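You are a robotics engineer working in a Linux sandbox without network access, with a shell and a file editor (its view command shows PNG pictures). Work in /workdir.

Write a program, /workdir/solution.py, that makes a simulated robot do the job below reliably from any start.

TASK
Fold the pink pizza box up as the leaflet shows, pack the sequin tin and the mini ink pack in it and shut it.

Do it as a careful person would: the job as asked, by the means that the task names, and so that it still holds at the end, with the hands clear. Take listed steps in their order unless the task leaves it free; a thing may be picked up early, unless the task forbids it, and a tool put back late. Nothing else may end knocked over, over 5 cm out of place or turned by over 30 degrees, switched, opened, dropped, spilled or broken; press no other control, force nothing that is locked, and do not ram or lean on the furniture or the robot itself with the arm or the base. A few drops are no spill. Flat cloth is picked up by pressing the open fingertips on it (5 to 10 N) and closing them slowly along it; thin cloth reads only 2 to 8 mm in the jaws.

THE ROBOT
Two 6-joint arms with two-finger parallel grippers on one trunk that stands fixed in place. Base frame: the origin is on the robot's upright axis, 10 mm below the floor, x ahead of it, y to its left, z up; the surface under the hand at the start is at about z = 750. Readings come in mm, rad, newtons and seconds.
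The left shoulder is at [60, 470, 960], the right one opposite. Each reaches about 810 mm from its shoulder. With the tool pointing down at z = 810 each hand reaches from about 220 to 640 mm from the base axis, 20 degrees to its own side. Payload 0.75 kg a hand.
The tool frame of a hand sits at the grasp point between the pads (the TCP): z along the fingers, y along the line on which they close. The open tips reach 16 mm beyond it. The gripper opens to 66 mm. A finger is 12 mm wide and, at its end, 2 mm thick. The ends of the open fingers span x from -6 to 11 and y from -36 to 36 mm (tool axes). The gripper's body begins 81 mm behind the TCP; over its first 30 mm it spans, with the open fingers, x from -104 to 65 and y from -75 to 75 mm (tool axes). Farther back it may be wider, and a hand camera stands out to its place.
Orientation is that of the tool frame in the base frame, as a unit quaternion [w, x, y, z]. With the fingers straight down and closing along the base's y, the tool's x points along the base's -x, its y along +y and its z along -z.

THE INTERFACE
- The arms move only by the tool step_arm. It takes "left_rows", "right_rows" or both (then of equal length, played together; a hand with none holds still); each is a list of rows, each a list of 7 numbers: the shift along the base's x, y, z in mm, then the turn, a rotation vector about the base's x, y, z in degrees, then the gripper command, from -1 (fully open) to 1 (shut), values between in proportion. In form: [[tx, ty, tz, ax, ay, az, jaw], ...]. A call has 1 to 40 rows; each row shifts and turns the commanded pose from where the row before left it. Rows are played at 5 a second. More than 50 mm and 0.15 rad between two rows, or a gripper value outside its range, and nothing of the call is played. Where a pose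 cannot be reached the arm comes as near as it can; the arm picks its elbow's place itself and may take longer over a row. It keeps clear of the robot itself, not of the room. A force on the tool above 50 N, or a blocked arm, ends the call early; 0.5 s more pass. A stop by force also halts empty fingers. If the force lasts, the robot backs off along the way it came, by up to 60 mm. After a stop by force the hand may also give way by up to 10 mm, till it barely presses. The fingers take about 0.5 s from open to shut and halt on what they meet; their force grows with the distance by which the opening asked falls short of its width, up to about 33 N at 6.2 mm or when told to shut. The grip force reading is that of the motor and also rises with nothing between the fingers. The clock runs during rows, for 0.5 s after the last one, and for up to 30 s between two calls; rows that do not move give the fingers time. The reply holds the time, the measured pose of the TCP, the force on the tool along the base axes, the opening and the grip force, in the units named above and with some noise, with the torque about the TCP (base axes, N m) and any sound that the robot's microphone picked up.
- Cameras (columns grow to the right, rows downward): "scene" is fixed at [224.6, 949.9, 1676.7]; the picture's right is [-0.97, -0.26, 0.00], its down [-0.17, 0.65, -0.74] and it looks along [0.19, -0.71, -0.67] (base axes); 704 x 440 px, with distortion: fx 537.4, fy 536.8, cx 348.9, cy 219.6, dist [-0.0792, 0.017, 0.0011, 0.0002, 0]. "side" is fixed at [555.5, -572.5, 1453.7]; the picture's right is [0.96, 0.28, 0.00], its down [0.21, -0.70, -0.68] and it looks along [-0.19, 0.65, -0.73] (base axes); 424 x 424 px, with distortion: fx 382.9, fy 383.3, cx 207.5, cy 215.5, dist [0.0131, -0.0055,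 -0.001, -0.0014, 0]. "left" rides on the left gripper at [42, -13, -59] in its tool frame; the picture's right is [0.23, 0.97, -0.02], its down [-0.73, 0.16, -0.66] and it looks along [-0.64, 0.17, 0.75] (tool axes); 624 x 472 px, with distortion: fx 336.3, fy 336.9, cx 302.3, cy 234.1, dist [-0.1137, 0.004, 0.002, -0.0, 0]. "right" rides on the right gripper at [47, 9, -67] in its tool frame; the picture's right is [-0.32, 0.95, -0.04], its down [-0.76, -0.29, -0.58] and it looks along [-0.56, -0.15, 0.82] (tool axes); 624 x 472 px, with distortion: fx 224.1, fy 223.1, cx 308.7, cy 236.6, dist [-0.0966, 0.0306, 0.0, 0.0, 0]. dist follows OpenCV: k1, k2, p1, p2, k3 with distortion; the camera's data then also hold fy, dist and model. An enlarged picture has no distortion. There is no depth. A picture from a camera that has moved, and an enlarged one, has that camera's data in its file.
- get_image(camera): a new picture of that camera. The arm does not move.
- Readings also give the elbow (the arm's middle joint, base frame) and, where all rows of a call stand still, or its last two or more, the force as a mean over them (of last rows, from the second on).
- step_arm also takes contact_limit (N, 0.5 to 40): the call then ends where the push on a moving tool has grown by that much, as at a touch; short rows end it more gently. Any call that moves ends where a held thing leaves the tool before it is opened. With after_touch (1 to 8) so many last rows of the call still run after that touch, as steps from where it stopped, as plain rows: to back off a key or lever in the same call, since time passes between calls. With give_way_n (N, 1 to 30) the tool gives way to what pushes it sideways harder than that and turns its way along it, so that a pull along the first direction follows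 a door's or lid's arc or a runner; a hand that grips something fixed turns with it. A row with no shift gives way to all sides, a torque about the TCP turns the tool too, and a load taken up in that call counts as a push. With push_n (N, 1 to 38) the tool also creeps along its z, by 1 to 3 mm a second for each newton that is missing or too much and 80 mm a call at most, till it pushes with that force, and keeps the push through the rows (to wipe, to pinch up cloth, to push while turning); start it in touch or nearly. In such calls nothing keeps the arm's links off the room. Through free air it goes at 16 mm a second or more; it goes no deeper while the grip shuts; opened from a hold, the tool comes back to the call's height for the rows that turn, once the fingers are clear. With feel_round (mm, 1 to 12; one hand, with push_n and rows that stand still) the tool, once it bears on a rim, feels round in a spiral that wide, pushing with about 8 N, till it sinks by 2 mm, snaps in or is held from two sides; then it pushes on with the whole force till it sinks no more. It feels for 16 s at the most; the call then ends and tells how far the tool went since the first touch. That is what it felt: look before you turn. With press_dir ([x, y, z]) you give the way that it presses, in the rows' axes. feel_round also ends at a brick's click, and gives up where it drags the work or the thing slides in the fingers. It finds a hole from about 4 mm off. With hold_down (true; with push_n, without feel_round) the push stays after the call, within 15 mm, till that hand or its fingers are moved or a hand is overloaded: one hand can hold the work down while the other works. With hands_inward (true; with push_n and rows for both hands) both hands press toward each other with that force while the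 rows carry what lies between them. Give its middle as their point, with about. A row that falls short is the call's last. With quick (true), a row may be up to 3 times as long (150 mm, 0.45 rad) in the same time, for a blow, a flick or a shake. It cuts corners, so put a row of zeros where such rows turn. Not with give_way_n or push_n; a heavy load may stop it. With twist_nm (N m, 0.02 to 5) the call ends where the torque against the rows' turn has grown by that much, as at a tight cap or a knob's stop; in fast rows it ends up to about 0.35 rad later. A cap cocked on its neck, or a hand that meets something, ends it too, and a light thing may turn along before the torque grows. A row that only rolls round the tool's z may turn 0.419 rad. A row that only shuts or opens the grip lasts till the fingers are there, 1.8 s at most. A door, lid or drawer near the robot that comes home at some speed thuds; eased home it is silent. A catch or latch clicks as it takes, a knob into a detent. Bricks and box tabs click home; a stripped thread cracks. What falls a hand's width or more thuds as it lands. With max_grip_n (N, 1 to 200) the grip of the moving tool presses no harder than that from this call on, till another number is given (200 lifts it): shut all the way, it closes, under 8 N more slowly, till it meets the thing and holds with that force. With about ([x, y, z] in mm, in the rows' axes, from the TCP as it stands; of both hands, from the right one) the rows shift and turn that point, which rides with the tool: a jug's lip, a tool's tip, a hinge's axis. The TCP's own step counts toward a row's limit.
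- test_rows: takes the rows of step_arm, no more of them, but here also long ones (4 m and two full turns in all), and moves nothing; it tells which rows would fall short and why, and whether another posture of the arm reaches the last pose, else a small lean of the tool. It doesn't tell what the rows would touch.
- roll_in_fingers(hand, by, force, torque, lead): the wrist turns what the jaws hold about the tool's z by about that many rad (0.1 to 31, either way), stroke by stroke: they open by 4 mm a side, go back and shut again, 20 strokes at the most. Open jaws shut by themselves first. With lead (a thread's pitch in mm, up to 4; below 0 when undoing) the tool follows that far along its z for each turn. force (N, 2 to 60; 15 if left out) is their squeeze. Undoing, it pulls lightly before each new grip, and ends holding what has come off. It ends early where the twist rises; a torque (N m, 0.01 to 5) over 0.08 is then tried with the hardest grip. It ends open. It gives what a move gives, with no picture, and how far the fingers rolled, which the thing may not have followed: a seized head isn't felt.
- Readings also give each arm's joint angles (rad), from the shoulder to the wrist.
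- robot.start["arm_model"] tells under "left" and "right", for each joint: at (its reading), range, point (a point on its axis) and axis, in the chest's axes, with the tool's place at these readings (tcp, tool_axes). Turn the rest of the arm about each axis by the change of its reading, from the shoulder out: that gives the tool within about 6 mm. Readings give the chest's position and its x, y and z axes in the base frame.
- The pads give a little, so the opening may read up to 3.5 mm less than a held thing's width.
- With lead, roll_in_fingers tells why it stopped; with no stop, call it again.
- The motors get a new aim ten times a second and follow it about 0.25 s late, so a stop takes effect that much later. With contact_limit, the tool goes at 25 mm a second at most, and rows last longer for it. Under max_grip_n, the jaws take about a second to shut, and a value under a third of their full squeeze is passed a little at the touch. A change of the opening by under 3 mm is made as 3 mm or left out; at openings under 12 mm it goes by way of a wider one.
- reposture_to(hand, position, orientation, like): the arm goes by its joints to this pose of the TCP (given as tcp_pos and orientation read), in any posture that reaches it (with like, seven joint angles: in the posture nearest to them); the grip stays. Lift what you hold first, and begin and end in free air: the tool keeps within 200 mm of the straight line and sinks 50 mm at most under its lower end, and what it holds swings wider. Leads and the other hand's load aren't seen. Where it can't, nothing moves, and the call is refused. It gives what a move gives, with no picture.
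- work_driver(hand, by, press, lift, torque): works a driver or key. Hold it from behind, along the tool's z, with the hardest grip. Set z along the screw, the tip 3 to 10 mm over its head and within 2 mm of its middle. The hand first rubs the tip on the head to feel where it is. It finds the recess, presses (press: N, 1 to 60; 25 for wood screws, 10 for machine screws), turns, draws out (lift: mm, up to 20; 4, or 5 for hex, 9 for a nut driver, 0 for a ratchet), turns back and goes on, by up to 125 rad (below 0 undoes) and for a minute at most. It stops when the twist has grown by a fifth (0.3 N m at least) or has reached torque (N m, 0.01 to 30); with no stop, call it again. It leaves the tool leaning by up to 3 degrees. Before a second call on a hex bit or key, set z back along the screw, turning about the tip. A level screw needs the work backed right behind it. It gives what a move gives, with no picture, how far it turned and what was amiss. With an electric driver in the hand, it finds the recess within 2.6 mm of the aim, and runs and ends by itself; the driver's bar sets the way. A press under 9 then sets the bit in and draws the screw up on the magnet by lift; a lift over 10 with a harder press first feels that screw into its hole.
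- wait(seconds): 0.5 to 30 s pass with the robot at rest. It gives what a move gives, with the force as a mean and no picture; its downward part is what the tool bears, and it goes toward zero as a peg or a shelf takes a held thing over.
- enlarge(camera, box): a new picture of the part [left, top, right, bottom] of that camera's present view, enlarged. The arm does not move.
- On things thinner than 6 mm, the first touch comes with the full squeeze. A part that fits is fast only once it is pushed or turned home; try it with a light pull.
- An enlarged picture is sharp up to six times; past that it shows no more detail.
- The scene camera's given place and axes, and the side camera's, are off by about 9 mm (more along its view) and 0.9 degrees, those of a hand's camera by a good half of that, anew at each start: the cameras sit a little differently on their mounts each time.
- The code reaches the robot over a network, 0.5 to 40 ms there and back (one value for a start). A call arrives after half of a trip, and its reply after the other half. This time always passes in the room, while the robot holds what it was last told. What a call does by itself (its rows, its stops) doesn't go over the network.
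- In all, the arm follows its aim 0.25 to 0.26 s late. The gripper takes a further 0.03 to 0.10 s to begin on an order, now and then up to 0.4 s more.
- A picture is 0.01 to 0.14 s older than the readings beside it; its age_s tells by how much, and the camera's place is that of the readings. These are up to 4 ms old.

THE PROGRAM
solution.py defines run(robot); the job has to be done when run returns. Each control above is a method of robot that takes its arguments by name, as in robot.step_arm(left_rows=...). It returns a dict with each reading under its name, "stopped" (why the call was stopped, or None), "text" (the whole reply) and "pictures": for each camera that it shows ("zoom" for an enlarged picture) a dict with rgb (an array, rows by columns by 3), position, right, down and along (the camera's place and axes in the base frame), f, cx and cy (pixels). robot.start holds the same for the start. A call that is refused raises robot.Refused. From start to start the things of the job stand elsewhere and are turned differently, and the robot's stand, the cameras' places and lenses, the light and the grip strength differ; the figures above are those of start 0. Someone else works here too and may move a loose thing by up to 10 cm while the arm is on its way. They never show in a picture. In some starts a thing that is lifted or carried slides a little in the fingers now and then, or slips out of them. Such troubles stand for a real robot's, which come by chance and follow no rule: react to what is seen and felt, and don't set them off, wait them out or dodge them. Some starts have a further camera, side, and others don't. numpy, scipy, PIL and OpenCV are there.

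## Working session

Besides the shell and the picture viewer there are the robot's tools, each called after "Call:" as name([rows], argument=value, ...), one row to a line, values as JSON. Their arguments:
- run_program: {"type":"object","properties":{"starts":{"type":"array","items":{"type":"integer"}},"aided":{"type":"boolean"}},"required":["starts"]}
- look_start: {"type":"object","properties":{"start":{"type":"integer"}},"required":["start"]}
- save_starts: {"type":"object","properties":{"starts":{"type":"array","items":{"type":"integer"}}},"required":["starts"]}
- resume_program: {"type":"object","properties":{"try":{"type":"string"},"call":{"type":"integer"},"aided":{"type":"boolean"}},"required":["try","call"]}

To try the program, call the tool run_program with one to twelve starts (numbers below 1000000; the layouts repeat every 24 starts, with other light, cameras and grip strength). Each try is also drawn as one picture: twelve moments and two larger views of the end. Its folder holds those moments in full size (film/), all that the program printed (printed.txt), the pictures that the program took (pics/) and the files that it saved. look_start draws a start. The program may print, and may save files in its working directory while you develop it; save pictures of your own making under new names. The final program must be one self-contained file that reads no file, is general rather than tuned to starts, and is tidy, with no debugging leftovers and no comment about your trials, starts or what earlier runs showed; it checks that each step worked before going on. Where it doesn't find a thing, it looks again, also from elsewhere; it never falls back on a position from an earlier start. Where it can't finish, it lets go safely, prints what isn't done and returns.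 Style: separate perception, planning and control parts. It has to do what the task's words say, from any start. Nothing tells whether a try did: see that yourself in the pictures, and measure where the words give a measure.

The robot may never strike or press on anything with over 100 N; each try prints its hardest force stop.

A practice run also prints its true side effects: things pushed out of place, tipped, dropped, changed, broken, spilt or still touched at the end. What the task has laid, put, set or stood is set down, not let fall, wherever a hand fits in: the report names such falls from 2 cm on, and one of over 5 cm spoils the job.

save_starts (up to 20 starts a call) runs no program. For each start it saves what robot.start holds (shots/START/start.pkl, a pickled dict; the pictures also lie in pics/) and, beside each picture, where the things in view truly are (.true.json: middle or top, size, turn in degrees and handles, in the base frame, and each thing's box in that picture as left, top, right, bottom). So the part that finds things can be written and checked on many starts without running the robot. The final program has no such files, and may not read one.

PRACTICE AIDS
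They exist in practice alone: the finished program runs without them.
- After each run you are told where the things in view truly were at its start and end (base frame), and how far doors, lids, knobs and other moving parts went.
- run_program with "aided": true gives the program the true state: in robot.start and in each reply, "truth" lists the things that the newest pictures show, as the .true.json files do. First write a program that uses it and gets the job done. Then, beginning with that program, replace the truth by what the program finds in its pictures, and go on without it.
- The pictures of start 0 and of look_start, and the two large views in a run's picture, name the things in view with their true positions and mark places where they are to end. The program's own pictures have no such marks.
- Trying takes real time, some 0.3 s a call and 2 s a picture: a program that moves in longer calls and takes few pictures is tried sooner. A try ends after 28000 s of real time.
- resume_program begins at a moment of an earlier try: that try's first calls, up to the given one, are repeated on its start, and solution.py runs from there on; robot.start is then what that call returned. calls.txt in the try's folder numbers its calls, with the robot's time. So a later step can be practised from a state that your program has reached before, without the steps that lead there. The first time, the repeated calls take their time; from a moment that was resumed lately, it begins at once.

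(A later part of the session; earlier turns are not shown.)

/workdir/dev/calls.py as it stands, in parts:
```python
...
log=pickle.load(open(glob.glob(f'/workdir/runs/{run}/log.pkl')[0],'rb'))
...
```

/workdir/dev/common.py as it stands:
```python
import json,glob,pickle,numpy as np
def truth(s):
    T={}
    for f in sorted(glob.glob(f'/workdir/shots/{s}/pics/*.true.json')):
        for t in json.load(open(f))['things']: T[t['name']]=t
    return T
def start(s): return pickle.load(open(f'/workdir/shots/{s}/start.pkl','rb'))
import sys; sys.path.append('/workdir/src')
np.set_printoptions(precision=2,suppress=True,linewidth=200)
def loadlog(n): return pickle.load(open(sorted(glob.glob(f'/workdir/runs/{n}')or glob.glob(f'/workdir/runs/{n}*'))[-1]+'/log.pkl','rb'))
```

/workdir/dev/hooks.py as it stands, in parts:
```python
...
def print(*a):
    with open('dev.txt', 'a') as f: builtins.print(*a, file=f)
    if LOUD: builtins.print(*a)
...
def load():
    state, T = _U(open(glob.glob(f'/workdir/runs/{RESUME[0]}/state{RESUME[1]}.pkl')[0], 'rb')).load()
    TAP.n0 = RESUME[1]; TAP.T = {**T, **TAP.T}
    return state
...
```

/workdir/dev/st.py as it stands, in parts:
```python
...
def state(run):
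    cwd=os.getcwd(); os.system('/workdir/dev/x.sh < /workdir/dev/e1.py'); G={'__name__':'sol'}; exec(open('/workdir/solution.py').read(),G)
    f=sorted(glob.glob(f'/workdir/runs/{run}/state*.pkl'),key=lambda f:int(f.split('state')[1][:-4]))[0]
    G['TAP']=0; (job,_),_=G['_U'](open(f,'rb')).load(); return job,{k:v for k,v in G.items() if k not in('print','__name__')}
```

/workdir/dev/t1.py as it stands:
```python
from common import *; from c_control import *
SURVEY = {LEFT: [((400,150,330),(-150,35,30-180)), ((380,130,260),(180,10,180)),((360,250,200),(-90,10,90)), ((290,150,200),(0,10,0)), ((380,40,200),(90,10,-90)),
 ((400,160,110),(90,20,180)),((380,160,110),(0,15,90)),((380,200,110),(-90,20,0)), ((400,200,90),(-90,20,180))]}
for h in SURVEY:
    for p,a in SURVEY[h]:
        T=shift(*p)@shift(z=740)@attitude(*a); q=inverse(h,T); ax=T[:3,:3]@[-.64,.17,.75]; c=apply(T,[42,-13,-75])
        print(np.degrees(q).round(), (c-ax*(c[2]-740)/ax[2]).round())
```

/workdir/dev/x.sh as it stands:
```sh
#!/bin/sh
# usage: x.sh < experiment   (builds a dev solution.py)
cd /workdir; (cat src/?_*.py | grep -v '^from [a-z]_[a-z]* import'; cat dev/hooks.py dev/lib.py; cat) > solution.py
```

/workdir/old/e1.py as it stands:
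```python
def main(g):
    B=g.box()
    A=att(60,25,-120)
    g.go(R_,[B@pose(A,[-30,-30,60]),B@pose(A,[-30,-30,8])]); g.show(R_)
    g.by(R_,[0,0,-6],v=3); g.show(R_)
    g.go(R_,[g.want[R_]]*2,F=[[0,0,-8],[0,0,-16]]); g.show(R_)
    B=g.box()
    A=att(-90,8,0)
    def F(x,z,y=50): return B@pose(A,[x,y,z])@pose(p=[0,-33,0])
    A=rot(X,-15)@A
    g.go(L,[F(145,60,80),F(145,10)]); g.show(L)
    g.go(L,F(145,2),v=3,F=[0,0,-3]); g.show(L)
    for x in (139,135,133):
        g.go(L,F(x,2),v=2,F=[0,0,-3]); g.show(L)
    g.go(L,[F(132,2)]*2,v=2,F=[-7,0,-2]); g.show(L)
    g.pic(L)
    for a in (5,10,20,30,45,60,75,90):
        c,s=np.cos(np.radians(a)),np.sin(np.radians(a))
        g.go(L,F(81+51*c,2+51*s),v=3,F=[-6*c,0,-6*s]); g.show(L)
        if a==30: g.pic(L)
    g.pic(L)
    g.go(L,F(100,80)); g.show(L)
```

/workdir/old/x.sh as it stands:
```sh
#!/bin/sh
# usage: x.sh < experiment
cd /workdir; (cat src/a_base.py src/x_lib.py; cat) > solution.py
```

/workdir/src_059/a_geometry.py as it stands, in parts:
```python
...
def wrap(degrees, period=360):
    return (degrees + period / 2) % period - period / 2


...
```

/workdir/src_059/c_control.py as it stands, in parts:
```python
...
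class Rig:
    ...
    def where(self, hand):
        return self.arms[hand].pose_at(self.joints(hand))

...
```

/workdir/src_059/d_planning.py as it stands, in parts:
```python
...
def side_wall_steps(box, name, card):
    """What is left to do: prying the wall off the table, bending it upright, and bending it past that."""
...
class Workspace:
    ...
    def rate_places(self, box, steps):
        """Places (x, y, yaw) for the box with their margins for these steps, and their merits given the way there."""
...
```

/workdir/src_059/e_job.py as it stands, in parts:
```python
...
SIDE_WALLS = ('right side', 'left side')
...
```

```bash
cd /workdir && for s in 2 8 9 11 13 14 15 18 19; do echo "== $s"; sed -n '/raise_front_wall done/,/roll_inner_wall done/p' runs/059_start$s/dev.txt | grep -v "press \(0\|10\|20\) \|^\[" | cut -c1-110; done
```

```text
== 2
  move to 374 160 20
393  look q0.69 1s B 374 155 19  | err  
405 swept e 0 1 4 F15 w32.1/0 B 375 153 18 FW83 WT5 IW12 RS91
421 over e 1 1 4 F16 w52.7/1 B 375 153 19 FW90 WT24 IW115 LS86
426 rolled e -1 0 -1 F21 w28.6/0 B 375 153 19 WT30 IW128
428 clamped e -1 1 -1 F22 w5.9/5 B 376 154 18 WT54 IW125
437 heard click, click
446  look q0.73 2s B 375 154 19  | err x+2 LFE-7 
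== 8
  move to 374 120 4
408  look q0.79 1s B 379 120 4 RS73 | err  
420 swept e -0 1 1 F13 w32.0/0 B 379 120 3 FW81 WT4 IW15 RS89
436 over e 1 0 3 F19 w55.0/0 B 379 119 3 FW90 WT14 IW126 LS86
441 rolled e 0 0 -1 F21 w29.0/1 B 379 119 3 WT30
443 clamped e 1 -1 -0 F23 w5.8/6 B 380 118 4 t2 WT54
453 press 25 e 3 -0 -2 F34 w0.0/25 B 380 117 4 t3 WT60 IW120
454 press 30 e 3 1 -4 F36 w0.0/26 B 380 117 4 t3 WT79 IW101 LS89
455 heard click, click
465  look q0.73 2s B 381 117 4 WT89 IW90 | err LFE+5 RFE-9 
== 9
  move to 374 140 12
305  look q0.75 1s B 380 143 11  | err FW+5 IW-9 
317 swept e -1 0 0 F14 w32.0/0 B 383 139 11 FW82 WT4 IW21 RS91
333 over e 4 -7 -6 F18 w53.3/0 B 383 139 11 FW90 WT31 IW122 LS87
338 rolled e -1 -0 -1 F21 w28.8/1 B 383 139 12 WT27 IW129
340 clamped e 0 -2 -1 F9 w5.8/6 B 384 140 11 WT54 IW125
350 press 25 e 1 1 -2 F31 w0.0/15 B 384 140 12 WT73 IW108
351 heard click, click
351 press 30 e -1 1 -5 F40 w0.0/15 B 384 140 12 WT88 IW93
360  look q0.74 4s B 383 141 12  | err FW-5 
== 11
  move to 386 140 12
321  look q0.77 1s B 382 140 12  | err  
333 swept e -2 -0 -1 F14 w32.4/0 B 385 135 12 FW81 WT5 IW20 RS91
349 over e 0 2 3 F13 w52.2/0 B 385 134 12 FW90 WT15 IW123 LS86
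354 rolled e -0 0 -1 F19 w29.2/0 B 385 134 13 WT26 IW130
356 clamped e 1 -1 -0 F21 w6.0/5 B 386 135 12 WT54 IW125
365 heard click, click
374  look q0.74 2s B 386 135 13  | err RFE-4 
== 13
  move to 326 160 12
363  look q0.79 1s B 333 158 11  | err  
375 swept e -1 1 -0 F15 w31.6/0 B 337 154 11 FW84 WT4 IW15 RS91
391 over e -0 -1 0 F21 w52.6/0 B 337 152 12 FW90 WT12 IW126 LS87 LFE90
396 rolled e -1 -3 -4 F9 w29.6/1 B 337 152 12 WT23 IW133
398 clamped e 1 -4 -4 F7 w6.0/4 B 340 153 11 WT55 IW125
408 heard click, click
408 press 25 e 2 3 -4 F27 w0.0/16 B 339 153 11 t1 WT88 IW93 LS89
417  look q0.75 4s B 340 153 12  | err  
== 14
  move to 374 140 12
474  look q0.81 1s B 375 145 11 RS79 | err  
486 swept e 0 -0 0 F13 w32.3/0 B 379 141 11 FW83 WT4 IW12 RS91
502 over e 0 -2 -3 F17 w53.2/0 B 381 142 11 FW90 WT16 IW133 LS88 RFE90
507 rolled e 0 -1 -1 F17 w28.9/0 B 381 139 12 WT22 LFE90
509 clamped e -0 1 -1 F22 w6.1/4 B 382 142 11 WT54 IW125
518 heard click, click
527  look q0.78 2s B 381 140 11  | err RFE-4 
== 15
  move to 374 140 12
348  look q0.75 1s B 374 145 12  | err LFE+4 
360 swept e -0 -1 -2 F15 w31.9/0 B 377 142 12 FW81 WT5 IW15 RS91
376 over e 2 2 2 F18 w53.4/1 B 378 142 12 FW90 WT25 IW117 LS86 LFE90
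381 rolled e -1 -1 -3 F20 w29.2/1 B 378 142 12 WT35 IW126
383 clamped e -0 -0 -1 F12 w5.8/5 B 378 140 12 t1 WT54
393 press 25 e 1 -0 -1 F31 w0.0/26 B 378 140 12 t1 WT69 IW111
394 press 30 e 1 0 -2 F36 w0.0/26 B 378 140 12 t1 WT80 IW100
395 heard click, click
395 press 35 e 1 1 -3 F43 w0.0/26 B 378 139 12 t1 WT90 IW91
404  look q0.78 2s B 378 140 12  | err LFE-9 
== 18
  move to 362 120 -4
355  look q0.79 1s B 369 123 -4  | err  
367 swept e 1 -1 -1 F13 w32.2/0 B 371 119 -4 FW83 WT4 IW13 RS91
383 over e 0 1 3 F20 w52.4/0 B 371 119 -4 FW90 WT13 IW124 LS86 LFE90
388 rolled e -1 -0 -2 F20 w28.8/0 B 370 118 -3 WT29 IW129
390 clamped e -0 1 -0 F22 w5.9/7 B 371 119 -4 t1 WT54 IW125
400 heard click, click
400 press 25 e 1 -1 -5 F32 w0.0/26 B 370 119 -3 t1 WT89 IW91 LS89
409  look q0.84 4s B 369 119 -3  | err  
== 19
  move to 350 140 4
325  look q0.79 1s B 342 141 4 RS78 | err  
337 swept e 3 4 -7 F14 w38.4/0 B 345 137 4 FW87 WT4 IW23 LFE89 RS91
353 over e 2 6 3 F20 w52.4/0 B 344 136 4 FW90 WT14 IW121 LS86
LOST 358 stopped in row 1 (right hand): the held thing left the tool; the commanded pose is now the measured o
359 rolled e -1 -4 -8 F23 w27.8/1 B 344 136 4 WT30 IW133
361 clamped e 0 -2 -1 F14 w6.0/8 B 346 136 4 t1 WT54 IW125 LS88
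371 press 25 e 9 1 -2 F25 w0.0/20 B 343 137 5 t3 
372 press 30 e 9 1 -1 F27 w0.0/20 B 343 137 5 t3 WT58 IW122
373 heard click, click
373 press 35 e 8 2 -4 F40 w0.0/20 B 343 137 5 t3 WT89 IW92
382  look q0.79 2s B 345 136 6  | err y+2 LFE-6 RFE-5 
```

```bash
cd /workdir/dev && cat calls.py st.py && cat > /tmp/a.py <<'E'
import pickle, numpy as np
np.set_printoptions(precision=1, suppress=True, linewidth=200)
L=pickle.load(open('../runs/059_start19/log.pkl','rb'))
for i in range(354,366):
    n,k,r=L[i]
    print(i,n,[x for x in k],'L',np.array(r['left_tcp_pos']),np.array(r['left_force']),'R',np.array(r['right_tcp_pos']),(r['stopped'] or '')[:150])
E
python3 /tmp/a.py
```

```text
"""calls.py RUN hand names a-b c-d: per call readings"""
import sys,pickle,glob,numpy as np
run,hand,names=sys.argv[1:4]
log=pickle.load(open(glob.glob(f'/workdir/runs/{run}/log.pkl')[0],'rb'))
ab=lambda n:''.join(w[0] for w in n.replace('pink pizza box ','').split()).upper()
for rg in sys.argv[4:]:
    a,b=map(int,rg.split('-'))
    for i in range(a,b+1):
        n,k,r=log[i]
        if hand+'_force' not in r: continue
        T={ab(t['name']):t for t in r.get('truth',[])}
        rows=k.get(hand+'_rows')
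        print(i,n[:4],rows and (len(rows),round(33*(1-rows[-1][6]),1)),'w',r[hand+'_grip_width'],r[hand+'_grip_force'],'p',r[hand+'_tcp_pos'],'F',np.round(r[hand+'_force']),[T[x]['now'] for x in names.split(',') if x in T],T.get('PPB',{}).get('centre'),T.get('PPB',{}).get('yaw'),T.get('PPB',{}).get('tilt'))
    print()
from common import *
import os
def state(run):
    cwd=os.getcwd(); os.system('/workdir/dev/x.sh < /workdir/dev/e1.py'); G={'__name__':'sol'}; exec(open('/workdir/solution.py').read(),G)
    f=sorted(glob.glob(f'/workdir/runs/{run}/state*.pkl'),key=lambda f:int(f.split('state')[1][:-4]))[0]
    G['TAP']=0; (job,_),_=G['_U'](open(f,'rb')).load(); return job,{k:v for k,v in G.items() if k not in('print','__name__')}
354 step_arm ['right_rows'] L [435.4 171.6 790. ] [ 3.4 -1.1 14.6] R [317.1  83.3 774.9] 
355 step_arm ['right_rows'] L [435.4 171.6 790. ] [ 3.4 -2.6 13.6] R [317.4  81.7 771.2] 
356 step_arm ['right_rows'] L [435.3 171.4 790. ] [ 3.4 -2.9 13.4] R [317.5  79.5 762.8] 
357 step_arm ['right_rows'] L [435.6 171.4 790. ] [ 3.  -3.4 13.8] R [317.2  86.7 769.8] 
358 step_arm ['right_rows'] L [434.8 171.3 789.7] [-5.1  1.6  3.7] R [315.5  88.  765.6] stopped in row 1 (right hand): the held thing left the tool; the commanded pose is now the measured one
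359 reposture_to ['hand', 'position', 'orientation', 'like'] L [434.7 171.2 789.8] [-5.   0.9  1.9] R [313.6  80.  757.4] 
360 step_arm ['right_rows'] L [435.9 171.2 790.2] [ 3.  -1.   0.5] R [314.7  76.4 759.1] 
361 step_arm ['left_rows'] L [440.8 186.4 839.7] [ 9.3 -4.8 -5.1] R [316.4  76.7 762.8] 
362 step_arm ['left_rows'] L [441.5 185.9 854.3] [-2.4 -0.3 -5.8] R [316.4  76.7 762.8] 
363 step_arm ['left_rows'] L [434.9 160.7 861.4] [-14.    6.    0.8] R [316.4  76.8 762.9] 
364 step_arm ['left_rows'] L [441.7  83.4 850.4] [-16.8   9.8   1.3] R [316.4  76.8 763. ] 
365 step_arm ['left_rows'] L [442.1  83.2 850.5] [-17.   10.6   1.2] R [316.4  76.8 763. ] 
```

```bash
cd /workdir && for d in runs/05[589]_start* runs/056_start*; do sed -n '/survey done/,/fold_side_walls done/p' $d/dev.txt | awk -v d=${d#runs/} '/move to/{g=$3" "$4" "$5; getline; if (n++<4) print d, "goal", g, "->", $6,$7,$8, "from", last} /look|pinch|peak|crease/{for(i=1;i<=NF;i++) if($i=="B") last=$(i+1)" "$(i+2)" "$(i+3)} /crease/{c++; if(c>=2) exit}'; done; python3 - <<'E'
import sys; sys.path.insert(0,'/workdir/dev')
from common import *
for s in range(24):
    t=truth(s); b=t['pink pizza box'] if isinstance(t,dict) else [x for x in t if x['name']=='pink pizza box'][0]
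    print(s, b['centre'][:2], b['yaw'], end=' | ')
E
```

```text
055_start0 goal 434 160 14 -> 419 142 3 from 
055_start0 goal 434 160 13 -> 434 153 6 from 447 143 5
055_start12 goal 446 160 17 -> 444 158 17 from 
055_start5 goal 410 60 38 -> 434 46 36 from 
055_start5 goal 410 60 36 -> 427 52 35 from 434 46 36
055_start7 goal 314 100 13 -> 318 96 12 from 
058_start1 goal 338 280 38 -> 365 272 42 from 
058_start13 goal 326 220 6 -> 332 218 6 from 
058_start18 goal 470 200 21 -> 479 186 25 from 
058_start2 goal 470 240 115 -> 476 229 115 from 490 205 115
058_start2 goal 458 220 112 -> 464 213 112 from 484 200 111
058_start4 goal 422 100 24 -> 408 103 24 from 
058_start8 goal 458 240 -36 -> 466 211 -31 from 
058_start8 goal 458 240 -36 -> 472 225 -31 from 482 204 -29
058_start8 goal 446 240 -46 -> 468 230 -31 from 472 225 -31
058_start8 goal 446 240 -47 -> 467 231 -31 from 468 230 -31
059_start11 goal 314 180 -4 -> 308 178 -8 from 
059_start13 goal 302 200 -2 -> 316 192 9 from 
059_start13 goal 290 200 9 -> 291 199 9 from 316 192 9
059_start14 goal 338 160 9 -> 338 167 9 from 
059_start15 goal 314 200 -11 -> 309 176 -25 from 
059_start15 goal 314 220 -18 -> 307 208 -27 from 309 176 -25
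059_start16 goal 362 140 -58 -> 377 125 -43 from 
059_start16 goal 374 140 -59 -> 377 125 -43 from 377 125 -43
059_start16 goal 374 140 -59 -> 377 125 -43 from 377 125 -43
059_start16 goal 362 140 -61 -> 373 128 -45 from 378 120 -45
059_start17 goal 314 120 9 -> 304 109 0 from 
059_start18 goal 470 200 21 -> 482 191 25 from 
059_start19 goal 434 200 -8 -> 421 202 -8 from 
059_start8 goal 470 260 -4 -> 480 246 -6 from 
056_start1 goal 338 280 38 -> 359 261 32 from 
056_start1 goal 350 280 41 -> 356 264 33 from 359 261 32
056_start1 goal 326 280 34 -> 340 271 34 from 351 259 34
056_start13 goal 302 200 -2 -> 309 196 -2 from 
056_start3 goal 290 260 -8 -> 287 255 -7 from 255 258 -8
056_start4 goal 410 80 32 -> 396 78 26 from 
056_start6 goal 362 160 44 -> 366 160 47 from 359 151 52
056_start7 goal 302 80 13 -> 308 77 12 from 
056_start8 goal 458 240 -36 -> 470 213 -31 from 
056_start8 goal 446 240 -47 -> 463 227 -33 from 470 213 -31
056_start8 goal 446 240 -49 -> 463 227 -33 from 463 227 -33
056_start8 goal 446 220 -49 -> 457 217 -35 from 463 227 -33
0 [417.0, 109.0] -2.0 | 1 [386.0, 236.0] 30.0 | 2 [452.0, 291.0] 126.0 | 3 [261.0, 257.0] -8.0 | 4 [402.0, 58.0] 16.0 | 5 [450.0, 36.0] 37.0 | 6 [368.0, 153.0] 51.0 | 7 [365.0, 43.0] -3.0 | 8 [481.0, 96.0] -20.0 | 9 [478.0, 149.0] 30.0 | 10 [309.0, 173.0] -6.0 | 11 [389.0, 116.0] -20.0 | 12 [423.0, 35.0] 17.0 | 13 [347.0, 165.0] 5.0 | 14 [399.0, 142.0] 1.0 | 15 [326.0, 93.0] -26.0 | 16 [388.0, 100.0] -42.0 | 17 [309.0, 43.0] -7.0 | 18 [453.0, -5.0] 5.0 | 19 [453.0, 149.0] -16.0 | 20 [422.0, 92.0] 3.0 | 21 [395.0, 155.0] 7.0 | 22 [442.0, 195.0] 25.0 | 23 [368.0, 176.0] -6.0 | 
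```

```bash
cd /workdir && cat src/a_geometry.py | sed -n '95,283p'
```

```text
    def beside(self, points):
        """The distance of points from its outline, seen from above; negative inside."""
        out = np.abs(apply(inv(self.frame), points)[..., :2]) - self.size[:2] / 2 + self.rounding
        return np.linalg.norm(np.maximum(out, 0), axis=-1) + np.minimum(out.max(-1), 0) - self.rounding

    def distance(self, points):
        above = points[..., 2] - self.top[2]
        return np.maximum(self.beside(points), np.where(above > -3, above, -np.inf))


# ---- The arms. Poses of a hand are those of the point midway between its fingertips. ----

SHOULDER = {LEFT: np.array([60., 470, 960]), RIGHT: np.array([60., -470, 960])}
UPPER_ARM = np.array([59.55, 0, 300])
FOREARM, HAND_LENGTH, FULL_STRETCH = 300, 216, 602
TCP_TO_TIP = shift(z=16)
JOINT_LOW = np.radians([-170, -100, 22, -172, -100, -172])
JOINT_HIGH = np.radians([170, 69, 176, 172, 124, 172])
HAND_BODY = np.array([(x, s * y, z) for s in (-1, 1) for x, y, z in (
    (-15, 75, -97), (15, 75, -97), (-104, 25, -100), (68, 28, -72), (68, 28, -100), (-30, 35, -190), (30, 35, -190))], float)
PLATFORM_FRONT, PLATFORM_TOP, ARM_FOOT_RADIUS = 183, 848, 130


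def about_y(a):
    c, s = np.cos(a), np.sin(a)
    return np.array([[c, 0, s], [0, 1, 0], [-s, 0, c]])


def about_z(a):
    c, s = np.cos(a), np.sin(a)
    return np.array([[c, -s, 0], [s, c, 0], [0, 0, 1]])


def arm_chain(hand, q):
    """The hand's pose, and a point on each joint's axis with that axis."""
    waist = about_z(q[0])
    upper = waist @ about_y(q[1])
    fore = upper @ about_y(q[2])
    rolled = fore @ about_z(q[3])
    tool = rolled @ about_y(q[4]) @ about_z(q[5])
    shoulder = SHOULDER[hand]
    elbow = shoulder + upper @ UPPER_ARM
    wrist = elbow + FOREARM * fore[:, 2]
    points = np.array([shoulder, shoulder, elbow, wrist, wrist, wrist])
    axes = np.array([Z, waist[:, 1], waist[:, 1], fore[:, 2], rolled[:, 1], tool[:, 2]])
    return pose(tool, wrist + HAND_LENGTH * tool[:, 2]), points, axes


def forward(hand, q):
    return arm_chain(hand, q)[0]


def inverse(hand, T):
    """The joint angles for poses of the hand. For a pose too far away, the elbow is beyond its limit."""
    x, y, z = np.moveaxis(T[..., :3, 3] - HAND_LENGTH * T[..., :3, 2] - SHOULDER[hand], -1, 0)
    upper, crank = np.linalg.norm(UPPER_ARM), np.arctan2(UPPER_ARM[0], UPPER_ARM[2])
    c = (x * x + y * y + z * z - upper ** 2 - FOREARM ** 2) / (2 * upper * FOREARM)
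    bend, waist = np.arccos(np.clip(c, -1, 1)) - np.maximum(c - 1, 0), np.arctan2(y, x)
    lift = np.arctan2(np.hypot(x, y), z) - crank - np.arctan2(FOREARM * np.sin(bend), upper + FOREARM * c)
    fore = Rotation.from_euler('ZY', np.stack([waist, lift + bend + crank], -1).reshape(-1, 2)).as_matrix()
    M = fore.swapaxes(1, 2).reshape(T[..., :3, :3].shape) @ T[..., :3, :3]
    return np.stack([waist, lift, bend + crank, np.arctan2(M[..., 1, 2], M[..., 0, 2]),
                     np.arccos(np.clip(M[..., 2, 2], -1, 1)), np.arctan2(M[..., 2, 1], -M[..., 2, 0])], -1)


def hand_outline(jaw):
    """Points on the outside of the tapering fingers and of the hand's body."""
    return np.r_[[(x, s * (jaw / 2 + 2 + back / 4), -back) for back in (0, 12, 25, 40, 55, 75) for s in (-1, 1)
                  for x in (-4.3 - 0.21 * back, 7.7 + min(0.51 * back, 22))], HAND_BODY]


def gravity_torques(hand, q):
    T, points, axes = arm_chain(hand, q)
    shoulder, elbow, wrist = points[[0, 2, 3]]
    masses = [(1, (shoulder + elbow) / 2, 0.8), (2, (elbow + wrist) / 2, 0.75),
              (5, wrist + 90 * T[:3, 2] - 12 * T[:3, 0], 0.75)]
    torques = np.zeros(6)
    for last, centre, mass in masses:
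        moments = (np.cross(centre - points, -9.81e-3 * mass * Z) * axes).sum(1)
        torques[:last + 1] += moments[:last + 1]
    return torques


def read_joints(reply, hand):
    q = np.delete(np.array(reply[hand + '_joint angles']), 2)
    return q * [-1, 1, 1, -1, 1, -1] if hand == LEFT else q


def read_tcp(reply, hand):
    w, x, y, z = reply[hand + '_orientation']
    return pose(Rotation.from_quat([x, y, z, w]).as_matrix(), reply[hand + '_tcp_pos'])


# ---- The box. Its frame lies in the middle of the base's card: x across, y toward the lid. ----

CARD = 1.6
WALL = 52.0
HALF_WIDTH, HALF_LENGTH = 81.0, 64.6
SIDES = {'left': -1, 'right': 1}


class Panel:
    """A convex piece of the flat blank. `creases` numbers the edges that are not cut."""

    def __init__(self, parent, pivot, outward, corners, creases):
        self.parent = parent
        self.hinge = shift(*pivot) @ turn(Z, outward)
        self.unhinge = inv(self.hinge)
        self.corners = np.array([(x, y, 0.) for x, y in corners])
        self.edges = np.roll(self.corners, -1, 0) - self.corners
        self.normals = unit(np.cross(self.edges, Z))
        self.normals *= np.sign(self.normals[0] @ (self.corners[0] - self.corners.mean(0)))
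        self.cut = [i for i in range(len(corners)) if i not in creases]


def make_panels():
    def strip(parent, y0, half0, y1, half1, creases):
        return Panel(parent, (0, y0), 90 * np.sign(y0),
                     [(-half0, y0), (half0, y0), (half1, y1), (-half1, y1)], creases)

    panels = {'base': strip(None, -64.6, 81, 64.6, 81, (0, 1, 2, 3)),
              'front wall': strip('base', -64.6, 82.3, -116.6, 82.3, (0, 2)),
              'wall top': strip('front wall', -116.6, 78.7, -121.4, 78.7, (0, 2)),
              'inner wall': strip('wall top', -121.4, 78.7, -171.3, 75.9, (0,)),
              'back wall': strip('base', 64.6, 81.3, 116.7, 81.3, (0, 2)),
              'lid': strip('back wall', 116.7, 77.2, 238.6, 77.2, (0, 1, 2, 3)),
              'lid flap': strip('lid', 238.6, 73.7, 282.7, 61.7, (0,))}
    for side, s in SIDES.items():
        def piece(parent, pivot, outward, corners, creases):
            return Panel(parent, (s * pivot[0], pivot[1]), outward,
                         [(s * x, y) for x, y in corners], creases)
        wall = side + ' side'
        panels[wall] = piece('base', (81, 0), 90 - 90 * s,
                             [(81, -62.3), (81, 62.3), (133, 62.3), (133, -62.3)], (0, 1, 3))
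        panels[side + ' front ear'] = piece(wall, (81, -62.3), -90, [
            (83.5, -62.3), (131.7, -62.3), (131.7, -101), (122, -121.6), (83.5, -121.6)], (0,))
        panels[side + ' back ear'] = piece(wall, (81, 62.3), 90, [
            (83.5, 62.3), (131.7, 62.3), (131.7, 99.5), (122, 119), (83.5, 119)], (0,))
        panels[side + ' lid wing'] = piece('lid', (77.2, 116.7), 90 - 90 * s, [
            (77.2, 233.8), (77.2, 121.6), (86, 123.2), (95.8, 129.2), (105.3, 139.8), (114.3, 153.8),
            (122.9, 170.8), (122.9, 216.3)], (0,))
    return panels


PANELS = make_panels()
HINGES = [name for name in PANELS if name != 'base']
CORNER_COUNTS = np.cumsum([len(panel.corners) for panel in PANELS.values()])


def hanging_on(names):
    """These panels and all that move with them."""
    found = []
    for name in HINGES:
        if name in names or PANELS[name].parent in found:
            found.append(name)
    return found


class Box:
    """Where the box is and how far each crease is folded."""

    def __init__(self, values):
        self.values = {'roll': 0., 'pitch': 0., **dict.fromkeys(HINGES, 0.), **values}
        v = self.values
        self.frame = (shift(v['x'], v['y'], v['z']) @ turn(Z, v['yaw'])
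                      @ turn(X, v['pitch']) @ turn(Y, v['roll']))
        self.placed = {'base': self.frame}
        for name in HINGES:
            self.placed[name] = self.hinge(name) @ turn(Y, -v[name]) @ PANELS[name].unhinge

    def __getitem__(self, name):
        return self.values[name]

    def but(self, changes):
        return Box({**self.values, **dict(changes)})

    def hinge(self, name):
        """The frame of a crease: x along the unfolded flap, z to the side that it folds to."""
        return self.placed[PANELS[name].parent] @ PANELS[name].hinge

    def corners(self, name):
        return apply(self.placed[name], PANELS[name].corners)

    def all_corners(self):
        return np.concatenate([self.corners(name) for name in PANELS])

    @property
    def top(self):
        return self.all_corners()[:, 2].max()
```

```bash
cd /workdir/dev && cat > /tmp/a.py <<'E'
from st import *
import sys
for run in ['059_start16','059_start8','059_start15','059_start2','059_start11','059_start17','059_start18','059_start19','058_start1','058_start4']:
    job,G=state(run); globals().update(G)
    box=job.box; out=[]
    for name in SIDE_WALLS:
        p,m,me=job.space.rate_places(box, side_wall_steps(box,name,job.card))
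        s=''
        for dy in (-16,-8,0,8,16):
            k=np.abs(wrap(p[:,2]-box['yaw']-dy))<1
            i=np.argmax(np.where(k,me,-999)); s+=' %+d:%.0f'%(dy,m[k].max())+('@%d,%d'%tuple(p[i,:2]) if dy==0 else '')
        out.append(name[0]+s)
    print(run[4:],'%.0f %.0f %.0f'%(box['x'],box['y'],box['yaw']),' | '.join(out),flush=True)
E
PYTHONPATH=. python3 /tmp/a.py
```

```text
Traceback (most recent call last):
  File "/tmp/a.py", line 4, in <module>
    job,G=state(run); globals().update(G)
          ~~~~~^^^^^
  File "/workdir/dev/st.py", line 4, in state
    cwd=os.getcwd(); os.system('/workdir/dev/x.sh < /workdir/dev/e1.py'); G={'__name__':'sol'}; exec(open('/workdir/solution.py').read(),G)
                                                                                                ~~~~^^^^^^^^^^^^^^^^^^^^^^^^^^^^^^^^^^^^^^^
  File "<string>", line 9, in <module>
ModuleNotFoundError: No module named 'cv2'
```

```bash
cd /workdir/dev && echo "PP=$PYTHONPATH"; cp /tmp/a.py t1.py && python3 t1.py
```

```text
  File "/workdir/dev/t1.py", line 13, in <module>
    print(run[4:],'%.0f %.0f %.0f'%(box['x'],box['y'],box['yaw']),' | '.join(out),flush=True)
          ~~~^^^^
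TypeError: 'function' object is not subscriptable
```

```bash
cd /workdir/dev && sed -i "s/not in('print','__name__')/not in('print','__name__','run','main','save','load')/" st.py && python3 t1.py
```

```text
start16 389 101 -42 r -16:18 -8:18 +0:18@374,320 +8:18 +16:18 | l -16:18 -8:18 +0:18@386,240 +8:18 +16:18
start8 478 98 -20 r -16:18 -8:-25 +0:-8@350,240 +8:9 +16:14 | l -16:18 -8:18 +0:18@470,260 +8:18 +16:18
start15 324 92 -27 r -16:14 -8:15 +0:15@290,200 +8:18 +16:18 | l -16:-18 -8:-10 +0:-10@386,120 +8:2 +16:8
start2 449 298 127 r -16:18 -8:18 +0:18@446,300 +8:18 +16:18 | l -16:18 -8:18 +0:18@422,360 +8:18 +16:18
start11 392 117 -20 r -16:18 -8:15 +0:18@314,220 +8:18 +16:18 | l -16:-2 -8:2 +0:8@422,160 +8:11 +16:18
start17 312 45 -7 r -16:18 -8:18 +0:18@314,180 +8:18 +16:18 | l -16:-10 -8:-5 +0:-5@410,120 +8:6 +16:9
start18 446 -8 5 r -16:-10 -8:-1 +0:-20@350,100 +8:-25 +16:-25 | l -16:10 -8:12 +0:15@482,240 +8:18 +16:18
start19 463 149 -16 r -16:18 -8:13 +0:18@326,240 +8:18 +16:18 | l -16:16 -8:18 +0:18@434,220 +8:18 +16:18
start1 383 237 30 r -16:18 -8:18 +0:18@326,280 +8:18 +16:17 | l -16:-2 -8:1 +0:1@386,260 +8:1 +16:6
start4 415 53 16 r -16:18 -8:18 +0:18@326,100 +8:18 +16:18 | l -16:18 -8:18 +0:18@434,140 +8:18 +16:18
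```

```bash
cd /workdir/dev && cat tips.py | head -30; for r in 2:655-660 11:584-589 13:614-619 14:728-733 18:602-607; do echo $r; python3 tips.py left BW,L,LF 059_start$r; done;  for r in 2:656-657 11:585-586 13:615-616 14:729-730 18:603-604 9:566-567 8:678-679 15:597-598; do python3 tips.py right BW,L,LF 059_start$r; done
```

```text
"""tips.py hand names RUN:a-b ...: calibrated tip position in the true box frame"""
from common import *
from d_planning import *
import re
hand,names=sys.argv[1:3]
ab=lambda n:''.join(w[0] for w in n.replace('pink pizza box ','').split()).upper()
for arg in sys.argv[3:]:
    run,*rgs=arg.split(':'); d=glob.glob(f'/workdir/runs/{run}')[0]; print('==',run)
    L=pickle.load(open(d+'/log.pkl','rb')); N=[n for n in pickle.load(open(d+'/notes.pkl','rb')) if n[0]=='look']
    m=re.search(r"^RESUME ?= ?\(.*, ?(\d+)\)",open(d+'/solution.py').read(),re.M); n0=int(m.group(1)) if m else 0
    TT=[];T={}
    for n,k,r in L:
        T={**T,**{ab(t['name']):t for t in r.get('truth',[])}}; TT.append(T)
    note=N[0]; cal=Calibration(note[7]); b=TT[note[2]-1]['PPB']; fix=np.array([note[6]['x']-b['centre'][0],note[6]['y']-b['centre'][1]]); z=note[6]['z']
    for rg in rgs:
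        a,b=(list(map(int,rg.split('-')))*2)[:2]
        for i in range(a,b+1):
            n,k,r=L[i-n0]; T=TT[i-n0]
            if hand+'_force' not in r or (n=='step_arm' and hand+'_rows' not in k): continue
            B=shift(*(T['PPB']['centre'][:2]+fix),z)@turn(Z,T['PPB']['yaw'])
            H=inv(B)@cal.hand(hand,read_joints(r,hand)); w=r[hand+'_grip_width']
            f=lambda v,p=0:' '.join('%.*f'%(p,x) for x in v)
            print(i,'tips',f(apply(H,-w/2*Y),1),'|',f(apply(H,w/2*Y),1) if w>1 else '','F',f(B[:3,:3].T@r[hand+'_force']),'g%.0f'%r[hand+'_grip_force'],' '.join('%s%.0f'%(x,T[x]['now']) for x in names.split(',')),'t%d'%T['PPB']['tilt'], r.get('heard',''))
    del L
2:655-660
== 059_start2
655 tips 0.6 22.3 82.9 | 0.1 69.0 37.2 F -6 9 -0 g0 BW90 L55 LF53 t0 
657 tips 0.7 12.9 66.9 | -0.5 65.9 27.8 F -8 6 5 g0 BW87 L80 LF100 t0 
659 tips 1.1 10.5 50.8 | 0.6 64.9 13.6 F 7 -2 9 g1 BW88 L95 LF85 t0 
660 tips 1.2 10.4 50.9 | 0.6 64.8 13.7 F 6 -2 11 g1 BW88 L95 LF85 t0 
11:584-589
== 059_start11
584 tips 3.5 22.0 80.3 | 2.9 68.6 34.9 F -4 11 -1 g0 BW91 L56 LF52 t0 
586 tips 4.4 13.2 67.6 | 3.3 66.5 28.7 F -9 6 8 g1 BW89 L74 LF110 t0 
588 tips 3.6 14.3 48.9 | 1.5 69.0 12.0 F 4 0 8 g0 BW88 L95 LF85 t0 
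589 tips 3.6 14.3 48.9 | 1.5 69.0 12.0 F 2 0 11 g0 BW88 L95 LF85 t0 
13:614-619
== 059_start13
614 tips 2.0 22.1 81.1 | 2.0 68.8 34.5 F 0 1 -5 g1 BW90 L55 LF54 t0 
616 tips 1.2 12.1 71.0 | 1.4 64.7 31.1 F -4 13 15 g0 BW90 L68 LF93 t0 
618 tips 1.7 10.5 53.3 | 2.0 64.8 15.7 F 4 -3 13 g0 BW89 L90 LF11 t0 
619 tips 1.4 10.7 52.4 | 1.7 65.1 15.0 F 3 -2 12 g0 BW89 L91 LF-5 t0 
14:728-733
== 059_start14
728 tips 0.6 24.1 80.6 | 1.0 71.0 34.6 F -5 5 -2 g0 BW90 L55 LF54 t0 
730 tips 0.8 14.4 73.2 | 0.7 67.3 33.6 F -4 8 10 g1 BW90 L68 LF95 t0 
732 tips -0.5 12.6 52.7 | 0.2 67.3 15.5 F 5 2 14 g0 BW88 L93 LF-34 t0 
733 tips 0.5 12.8 52.8 | 1.2 67.4 15.6 F 5 2 14 g0 BW88 L93 LF-35 t0 
18:602-607
== 059_start18
602 tips 1.5 21.4 80.2 | 0.6 68.3 34.0 F -2 2 -4 g0 BW90 L55 LF54 t0 
604 tips 2.0 13.3 67.1 | 1.6 66.2 28.0 F -10 4 1 g0 BW86 L77 LF96 t0 
606 tips 1.4 13.2 48.6 | 0.5 67.8 11.4 F 5 -1 8 g1 BW88 L95 LF85 t0 
607 tips 1.4 13.2 48.6 | 0.5 67.8 11.4 F 5 -2 8 g1 BW88 L95 LF85 t0 
== 059_start2
656 tips 28.4 -45.7 94.1 | -21.6 -46.5 93.8 F -5 -11 5 g0 BW90 L57 LF106 t0 
657 tips 28.8 -54.9 60.2 | -21.2 -55.5 60.1 F 2 1 4 g0 BW87 L80 LF100 t0 
== 059_start11
585 tips 27.9 -41.1 90.4 | -22.0 -41.5 90.6 F -5 -10 5 g0 BW90 L57 LF113 t0 
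586 tips 26.5 -49.2 59.0 | -23.4 -49.7 59.3 F -6 -9 9 g0 BW89 L74 LF110 t0 
== 059_start13
615 tips 27.5 -51.2 92.6 | -22.5 -51.5 92.7 F -6 -11 4 g0 BW90 L56 LF97 t0 
616 tips 29.2 -62.2 59.9 | -20.8 -62.2 59.8 F -0 -8 6 g0 BW90 L68 LF93 t0 
== 059_start14
729 tips 25.2 -50.4 89.8 | -25.0 -50.2 89.8 F -2 -11 5 g0 BW90 L59 LF100 t0 
730 tips 21.5 -62.3 54.0 | -28.7 -62.4 54.2 F -3 -12 8 g0 BW90 L68 LF95 t0 
== 059_start18
603 tips 23.5 -47.9 90.0 | -26.6 -47.6 90.0 F -4 -13 4 g0 BW87 L61 LF97 t0 
604 tips 26.0 -55.2 59.4 | -24.1 -55.6 59.5 F 0 1 5 g0 BW86 L77 LF96 t0 
== 059_start9
566 tips 25.6 -44.9 90.7 | -24.4 -45.3 90.6 F -5 -11 6 g0 BW85 L63 LF100 t0 
567 tips 26.9 -53.5 61.1 | -23.1 -54.1 60.9 F -4 -6 8 g0 BW87 L80 LF97 t0 
== 059_start8
678 tips 29.0 -47.2 92.5 | -20.5 -46.7 92.3 F -6 -13 4 g0 BW89 L57 LF101 t0 
679 tips 30.1 -53.9 60.6 | -19.4 -53.1 60.2 F -0 -0 5 g0 BW87 L78 LF98 t0 
== 059_start15
597 tips 23.0 -44.8 94.1 | -26.6 -45.1 94.3 F -2 -11 6 g0 BW86 L63 LF99 t0 
598 tips 25.7 -54.0 60.7 | -23.9 -54.0 60.7 F -2 -6 7 g0 BW87 L80 LF100 t0 
```

```bash
cd /workdir && sed -n '/^class Tracker/,$p' src/b_perception.py; sed -n '/^class Edges/,/^class Survey/p' src/b_perception.py | head -120
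```

```text
class Tracker:
    """Fits the half-folded box to views from calibrated cameras. Reaches and tolerances are in mm."""

    def __init__(self, views, calibration, pink_levels, near):
        self.sights = []
        for view in views:
            T = calibration.camera(view)
            self.sights.append((view, T, view.focal[0] / np.linalg.norm(T[:3, 3] - near)))
        self.masks = [(np.clip((view.pink - pink_levels[view.camera]) / 0.04, -1, 1) * (view.robot == 0))[::4, ::4]
                      for view in views]

    def overlap(self, corners):
        """How much more pink than other things there is in the silhouette."""
        total = 0
        for (view, T, scale), mask in zip(self.sights, self.masks):
            shape = np.zeros(mask.shape, np.uint8)
            for outline in np.split(view.project(T, corners).astype(np.int32), CORNER_COUNTS[:-1]):
                cv2.fillConvexPoly(shape, outline, 1, shift=2)
            total += mask[shape > 0].sum() / scale ** 2
        return total

    def slide(self, box):
        """Slides and turns the box onto the pink."""
        corners = apply(inv(box.frame), box.all_corners())
        moves = np.array([(x, y, a / 3) for x in (0, -1, 1) for y in (0, -1, 1) for a in (0, -1, 1)])
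        place, step = np.array([box['x'], box['y'], box['yaw']]), 48
        while step > 2:
            best = np.argmax([self.overlap(apply(shift(x, y, box['z']) @ turn(Z, yaw), corners))
                              for x, y, yaw in place + step * moves])
            place, step = place + step * moves[best], step if best else step / 2
        return box.but(zip(('x', 'y', 'yaw'), place))

    def edges(self, box, reach, without):
        return [Edges(view, T, box, max(1, round(reach * scale)), without) for view, T, scale in self.sights]

    def support(self, box, without=(), tolerance=1.5):
        """For each panel: how many of its edge points should show, and how many of them do."""
        expected = found = np.zeros(len(PANELS))
        for edges, (_, T, scale) in zip(self.edges(box, tolerance + 1, without), self.sights):
            closeness = np.exp(-0.5 * (edges.misses(T, box) / scale / tolerance) ** 2)
            expected = expected + np.bincount(edges.expected, minlength=len(PANELS))
            found = found + np.bincount(edges.panels, closeness, len(PANELS))
        return expected, found

    def evidence(self, box, without=(), tolerance=1.5):
        expected, found = self.support(box, without, tolerance)
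        return found.sum() - 0.3 * expected.sum()

    def refine(self, box, spreads, reaches, without=()):
        """Adjusts the values named in `spreads` till the edges fit."""
        def changed(x):
            return box.but({key: box[key] + d for key, d in zip(spreads, x)})

        def residuals(x):
            moved = changed(x)
            return np.concatenate([soften(edges.misses(T, moved) / scale, max(0.8, reach / 4))
                                   * np.where(edges.outline, 1, 0.5) for edges, (_, T, scale) in zip(found, self.sights)])

        x = np.zeros(len(spreads))
        for reach in reaches:
            found = self.edges(changed(x), reach, without)
            x = solve(residuals, list(spreads.values()), x)
        return changed(x)

    def align(self, box, without):
        """Shifts each camera by the little that makes its view agree with the box, for the arms have some play."""
        for i, (view, T, scale) in enumerate(self.sights):
            x = np.zeros(3)
            for reach in (6, 3):
                edges = Edges(view, shift(*x) @ T, box, max(1, round(reach * scale)), without)
                x = solve(lambda x: soften(edges.misses(shift(*x) @ T, box) / scale, reach / 4)[edges.outline], (1, 1, 0.3), x)
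            self.sights[i] = view, shift(*x) @ T, scale

    def scan(self, box, names, afresh):
        """Tries all angles of these creases from the base outward; afresh, without the panels still to come."""
        names = [name for name in HINGES if name in names]
        for i, name in enumerate(names):
            without = hanging_on(names[i + 1:]) if afresh else ()
            box = max((box.but({name: angle}) for angle in (box[name], *range(0, 125, 4))),
                      key=lambda bent: self.evidence(bent, without, 2) - 0.3 * abs(bent[name] - box[name]))
            box = self.refine(box, {name: 3}, (3,), without)
        return box

    def locate(self, starts, without=()):
        """The place that fits best, searched from these."""
        return max((self.refine(start, PLACE_SPREADS, (16, 8, 4, 2), without) for start in (*starts, *map(self.slide, starts))),
                   key=lambda moved: self.evidence(moved, without))

    def relocate(self, box):
        """The box where it is now; a place far from the known one has to fit clearly better."""
        near, anywhere = self.refine(box, PLACE_SPREADS, (8, 4, 2)), self.locate([box])
        return anywhere if self.evidence(anywhere) > max(self.evidence(near), 0) + 30 else near

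    def track(self, box, expected, loose):
        """The box as it is now, and the share of its edges that show.

        `expected` holds the values that the last action should have changed, `loose` the creases that can have moved.
        """
        def polish(box, without=()):
            return self.refine(box, {**PLACE_SPREADS, **dict.fromkeys(sorted(loose), 2)}, (6, 3, 2), without)

        angles = {name: expected[name] for name in HINGES if name in expected}
        unsure = hanging_on(angles)
        located = polish(self.locate([box.but(expected)] + [box] * ('x' in expected), unsure), unsure)
        self.align(located, unsure)
        guesses = [located.but(angles)] + [located.but({name: box[name] for name in angles})] * (len(angles) > 1)
        guesses += [self.scan(located, angles, True)] * (len(angles) > 1)
        guesses = [located.but(angles)] + [self.scan(guess, angles, False) for guess in guesses if angles]
        box = max(map(polish, guesses), key=lambda guess: self.evidence(guess) - 0.5 * sum(
            min(abs(guess[name] - angle), 30) for name, angle in angles.items()))
        amiss = [name for name, e, f in zip(PANELS, *self.support(box)) if f < 0.4 * e - 3]
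        amiss = {*amiss, *(PANELS[name].parent for name in amiss)} & set(loose)
        if amiss:
            box = max((box, *(polish(self.scan(box, amiss, afresh)) for afresh in (False, True))),
                      key=lambda guess: self.evidence(guess) + 5 * (guess is box))
        expected, found = self.support(box)
        return box, found.sum() / max(expected.sum(), 150)


class Eyes:
    """Takes pictures."""

    def __init__(self, robot, rig):
        self.robot, self.rig = robot, rig
        self.calibration, self.pink_levels = Calibration(), {}
        self.wide = {camera: View(camera, picture, robot.start) for camera, picture in robot.start['pictures'].items()}
        self.fixed = [camera for camera in self.wide if camera not in SHOULDER]

    def view(self, camera):
        return View(camera, self.robot.get_image(camera=camera)['pictures'][camera], self.rig.reply)

    def close_up(self, camera, points, margin=45):
        """A view that is enlarged round these points."""
        wide = self.wide[camera]
        T = self.calibration.seat(wide)
        if camera in SHOULDER:
            T = self.calibration.hand(camera, self.rig.joints(camera)) @ T
        uv = wide.project(T, points)
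        pad = margin * wide.focal[0] / np.linalg.norm(points.mean(0) - T[:3, 3])
        share = max(((np.ptp(uv, axis=0) + 2 * pad) / wide.size).max(), 1 / 6)
        if share > 0.75:
            return self.view(camera)
        size = wide.size * share
        corner = np.clip((uv.min(0) + uv.max(0) - size) / 2, 0, wide.size - size)
        reply = self.robot.enlarge(camera=camera, box=[int(v) for v in (*corner, *(corner + size))])
        return View(camera, reply['pictures']['zoom'], self.rig.reply)

    def tracker(self, cameras, corners, margin):
        views = [self.close_up(camera, corners, margin) for camera in cameras if camera in self.pink_levels]
        return Tracker(views, self.calibration, self.pink_levels, corners.mean(0))
class Edges:
    """The box's edges that were found in a view, within `reach` pixels of where they were expected.

    The outline shows as a drop in pinkness, an edge in front of other card as a step in brightness.
    """

    def __init__(self, view, T, box, reach, without=()):
        self.view = view
        eye = T[:3, 3]
        absent = np.isin(list(PANELS), list(without))
        facing = np.array([np.sign(apply(inv(box.placed[name]), eye)[2]) for name in PANELS])
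        faces = np.array([box.placed[name][:3, 2] for name in PANELS]) * facing[:, None]
        points = EDGE_POINT + np.outer(facing[EDGE_PANEL], Z) * CARD / 2
        placed = place_points(box, EDGE_PANEL, points)
        uv = view.project(T, placed)
        along = unit(view.project(T, place_points(box, EDGE_PANEL, points + EDGE_ALONG)) - uv)
        normal = along[:, ::-1] * [1, -1]
        outward = ((view.project(T, place_points(box, EDGE_PANEL, points + EDGE_OUT)) - uv) * normal).sum(1)
        normal *= np.sign(outward)[:, None]
        window = int(np.clip(reach / 2, 3, 8))
        hits = first_hits(box, eye, placed)
        beyond = first_hits(box, eye, eye + view.rays(T, np.clip(uv + normal * (window + 1), -50, view.size + 50)))
        hits[absent] = beyond[absent] = hits[EDGE_PANEL, np.arange(len(placed))] = np.inf
        outline = np.isinf(beyond.min(0))
        distinct = outline | ((faces[EDGE_PANEL] * faces[beyond.argmin(0)]).sum(1) < cos(30))
        edge_on = (faces[EDGE_PANEL] * unit(eye - placed)).sum(1) < 0.12
        keep = (hits.min(0) > 0.997) & view.shows(uv) & distinct & ~absent[EDGE_PANEL] & ~(edge_on & EDGE_IS_CREASE)
        uv, normal, self.expected = uv[keep], normal[keep], EDGE_PANEL[keep]
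        offset, self.strength = self.search(view, uv, normal, outline[keep], reach, window)
        found = self.strength > 1
        self.panels, self.points, self.outline = self.expected[found], points[keep][found], outline[keep][found]
        self.normal, self.pixels = normal[found], (uv + normal * offset[:, None])[found]

    @staticmethod
    def search(view, uv, normal, outline, reach, window):
        if not len(uv):
            return np.zeros(0), np.zeros(0)
        steps = np.arange(-reach - window - 1, reach + window + 1.1, 0.5)
        line = uv[:, None] + normal[:, None] * steps[:, None]
        k = 2 * window
        kernel = np.r_[np.ones(k), 0, -np.ones(k)].astype(np.float32)[None] / k
        drop = np.where(outline[:, None], cv2.filter2D(sample(view.pink, line), -1, kernel) / 0.06,
                        np.abs(cv2.filter2D(sample(view.light, line), -1, kernel)) / 0.1)
        clear = cv2.erode(view.shows(line).astype(np.uint8), np.ones((1, 2 * k + 1)))
        drop, steps = (drop * clear)[:, k:-k], steps[k:-k]
        best = drop[:, 2:-2].argmax(1) + 2
        a, b, c = (drop[np.arange(len(uv)), best + i] for i in (-2, 0, 2))
        offset = steps[best] + np.clip(0.5 * (a - c) / np.minimum(a - 2 * b + c, -1e-6), -1, 1)
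        return offset, np.where(b >= np.maximum(a, c), b, 0)

    def misses(self, T, box):
        uv = self.view.project(T, place_points(box, self.panels, self.points))
        return ((uv - self.pixels) * self.normal).sum(1)


def soften(residuals, scale):
    """Residuals whose squares sum to the Cauchy loss."""
    return np.sign(residuals) * np.sqrt(np.log1p((residuals / scale) ** 2))


def solve(residuals, spread, start=None, rounds=6):
    """Gauss-Newton steps for unknowns that have a normal prior of this spread about zero."""
    spread = np.asarray(spread, float)
    start = np.zeros(len(spread)) if start is None else start / spread
    return spread * least_squares(lambda x: np.r_[residuals(x * spread), x], start,
                                  diff_step=None, max_nfev=rounds, method='trf', x_scale=3).x


def descend(cost, start):
    simplex = start + 3 * np.eye(len(start) + 1, len(start), -1)
    return minimize(cost, start, method='Nelder-Mead', options={'initial_simplex': simplex, 'xatol': 0.05})


def table_grid(z, cell):
    x, y = np.meshgrid(np.arange(0, 860, cell), np.arange(-620, 800, cell), indexing='ij')
    return np.stack([x, y, np.full(x.shape, z)], -1).astype(float)


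def find_blank(view, T, z, cell=4):
    """The place of the flat blank on the table that best explains the pink in a view."""
    grid = table_grid(z, cell)
    uv = view.project(T, grid)
    seen, pink = view.shows(uv).astype(np.float32), sample(view.pink, uv)
    size, best = 2 * int(330 / cell) + 1, (-np.inf, None)
    for yaw in range(-180, 180, 6):
        blank, shape = Box({'x': 0, 'y': 0, 'z': 0, 'yaw': yaw}), np.zeros((size, size), np.float32)
        for name in PANELS:
            cv2.fillConvexPoly(shape, np.round(blank.corners(name)[:, 1::-1] / cell + size // 2).astype(np.int32), 1)
        ring = cv2.dilate(shape, cv2.getStructuringElement(cv2.MORPH_ELLIPSE, (17, 17))) - shape
        (n_in, s_in), (n_out, s_out) = ([correlate(image, mask) for image in (seen, pink * seen)]
                                        for mask in (shape, ring))
        n_in, n_out = np.maximum(n_in, 1), np.maximum(n_out, 1)
        score = (s_in / n_in - s_out / n_out) * np.sqrt(n_in * n_out / (n_in + n_out))
        if score.max() > best[0]:
            x, y, _ = grid.reshape(-1, 3)[score.argmax()]
            best = score.max(), Box({'x': x, 'y': y, 'z': z, 'yaw': yaw})
    return best[1]


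def resect(view, T, box, reaches):
    """Moves the camera till the box's edges fit. Gives them, or None if too few of them fit."""
    x = np.zeros(6)
    for reach in reaches:
        edges = Edges(view, T @ small_motion(x), box, reach)
        if len(edges.pixels) < 30:
            return None
        x = solve(lambda x: soften(edges.misses(T @ small_motion(x), box), max(0.7, reach / 6)),
                  [0.06] * 3 + [15] * 3, x, 15)
    good = np.abs(edges.misses(T @ small_motion(x), box)) < 1.5
    return edges if good.sum() > max(40, 0.6 * len(edges.expected)) else None


class Calibration:
    """How far the joints' zeros, the cameras and the right shoulder are from where they are read."""

    def __init__(self, errors=None):
        self.errors = errors or {}

    def zero_error(self, hand):
        return self.errors.get(hand + ' joints', np.zeros(6))
```

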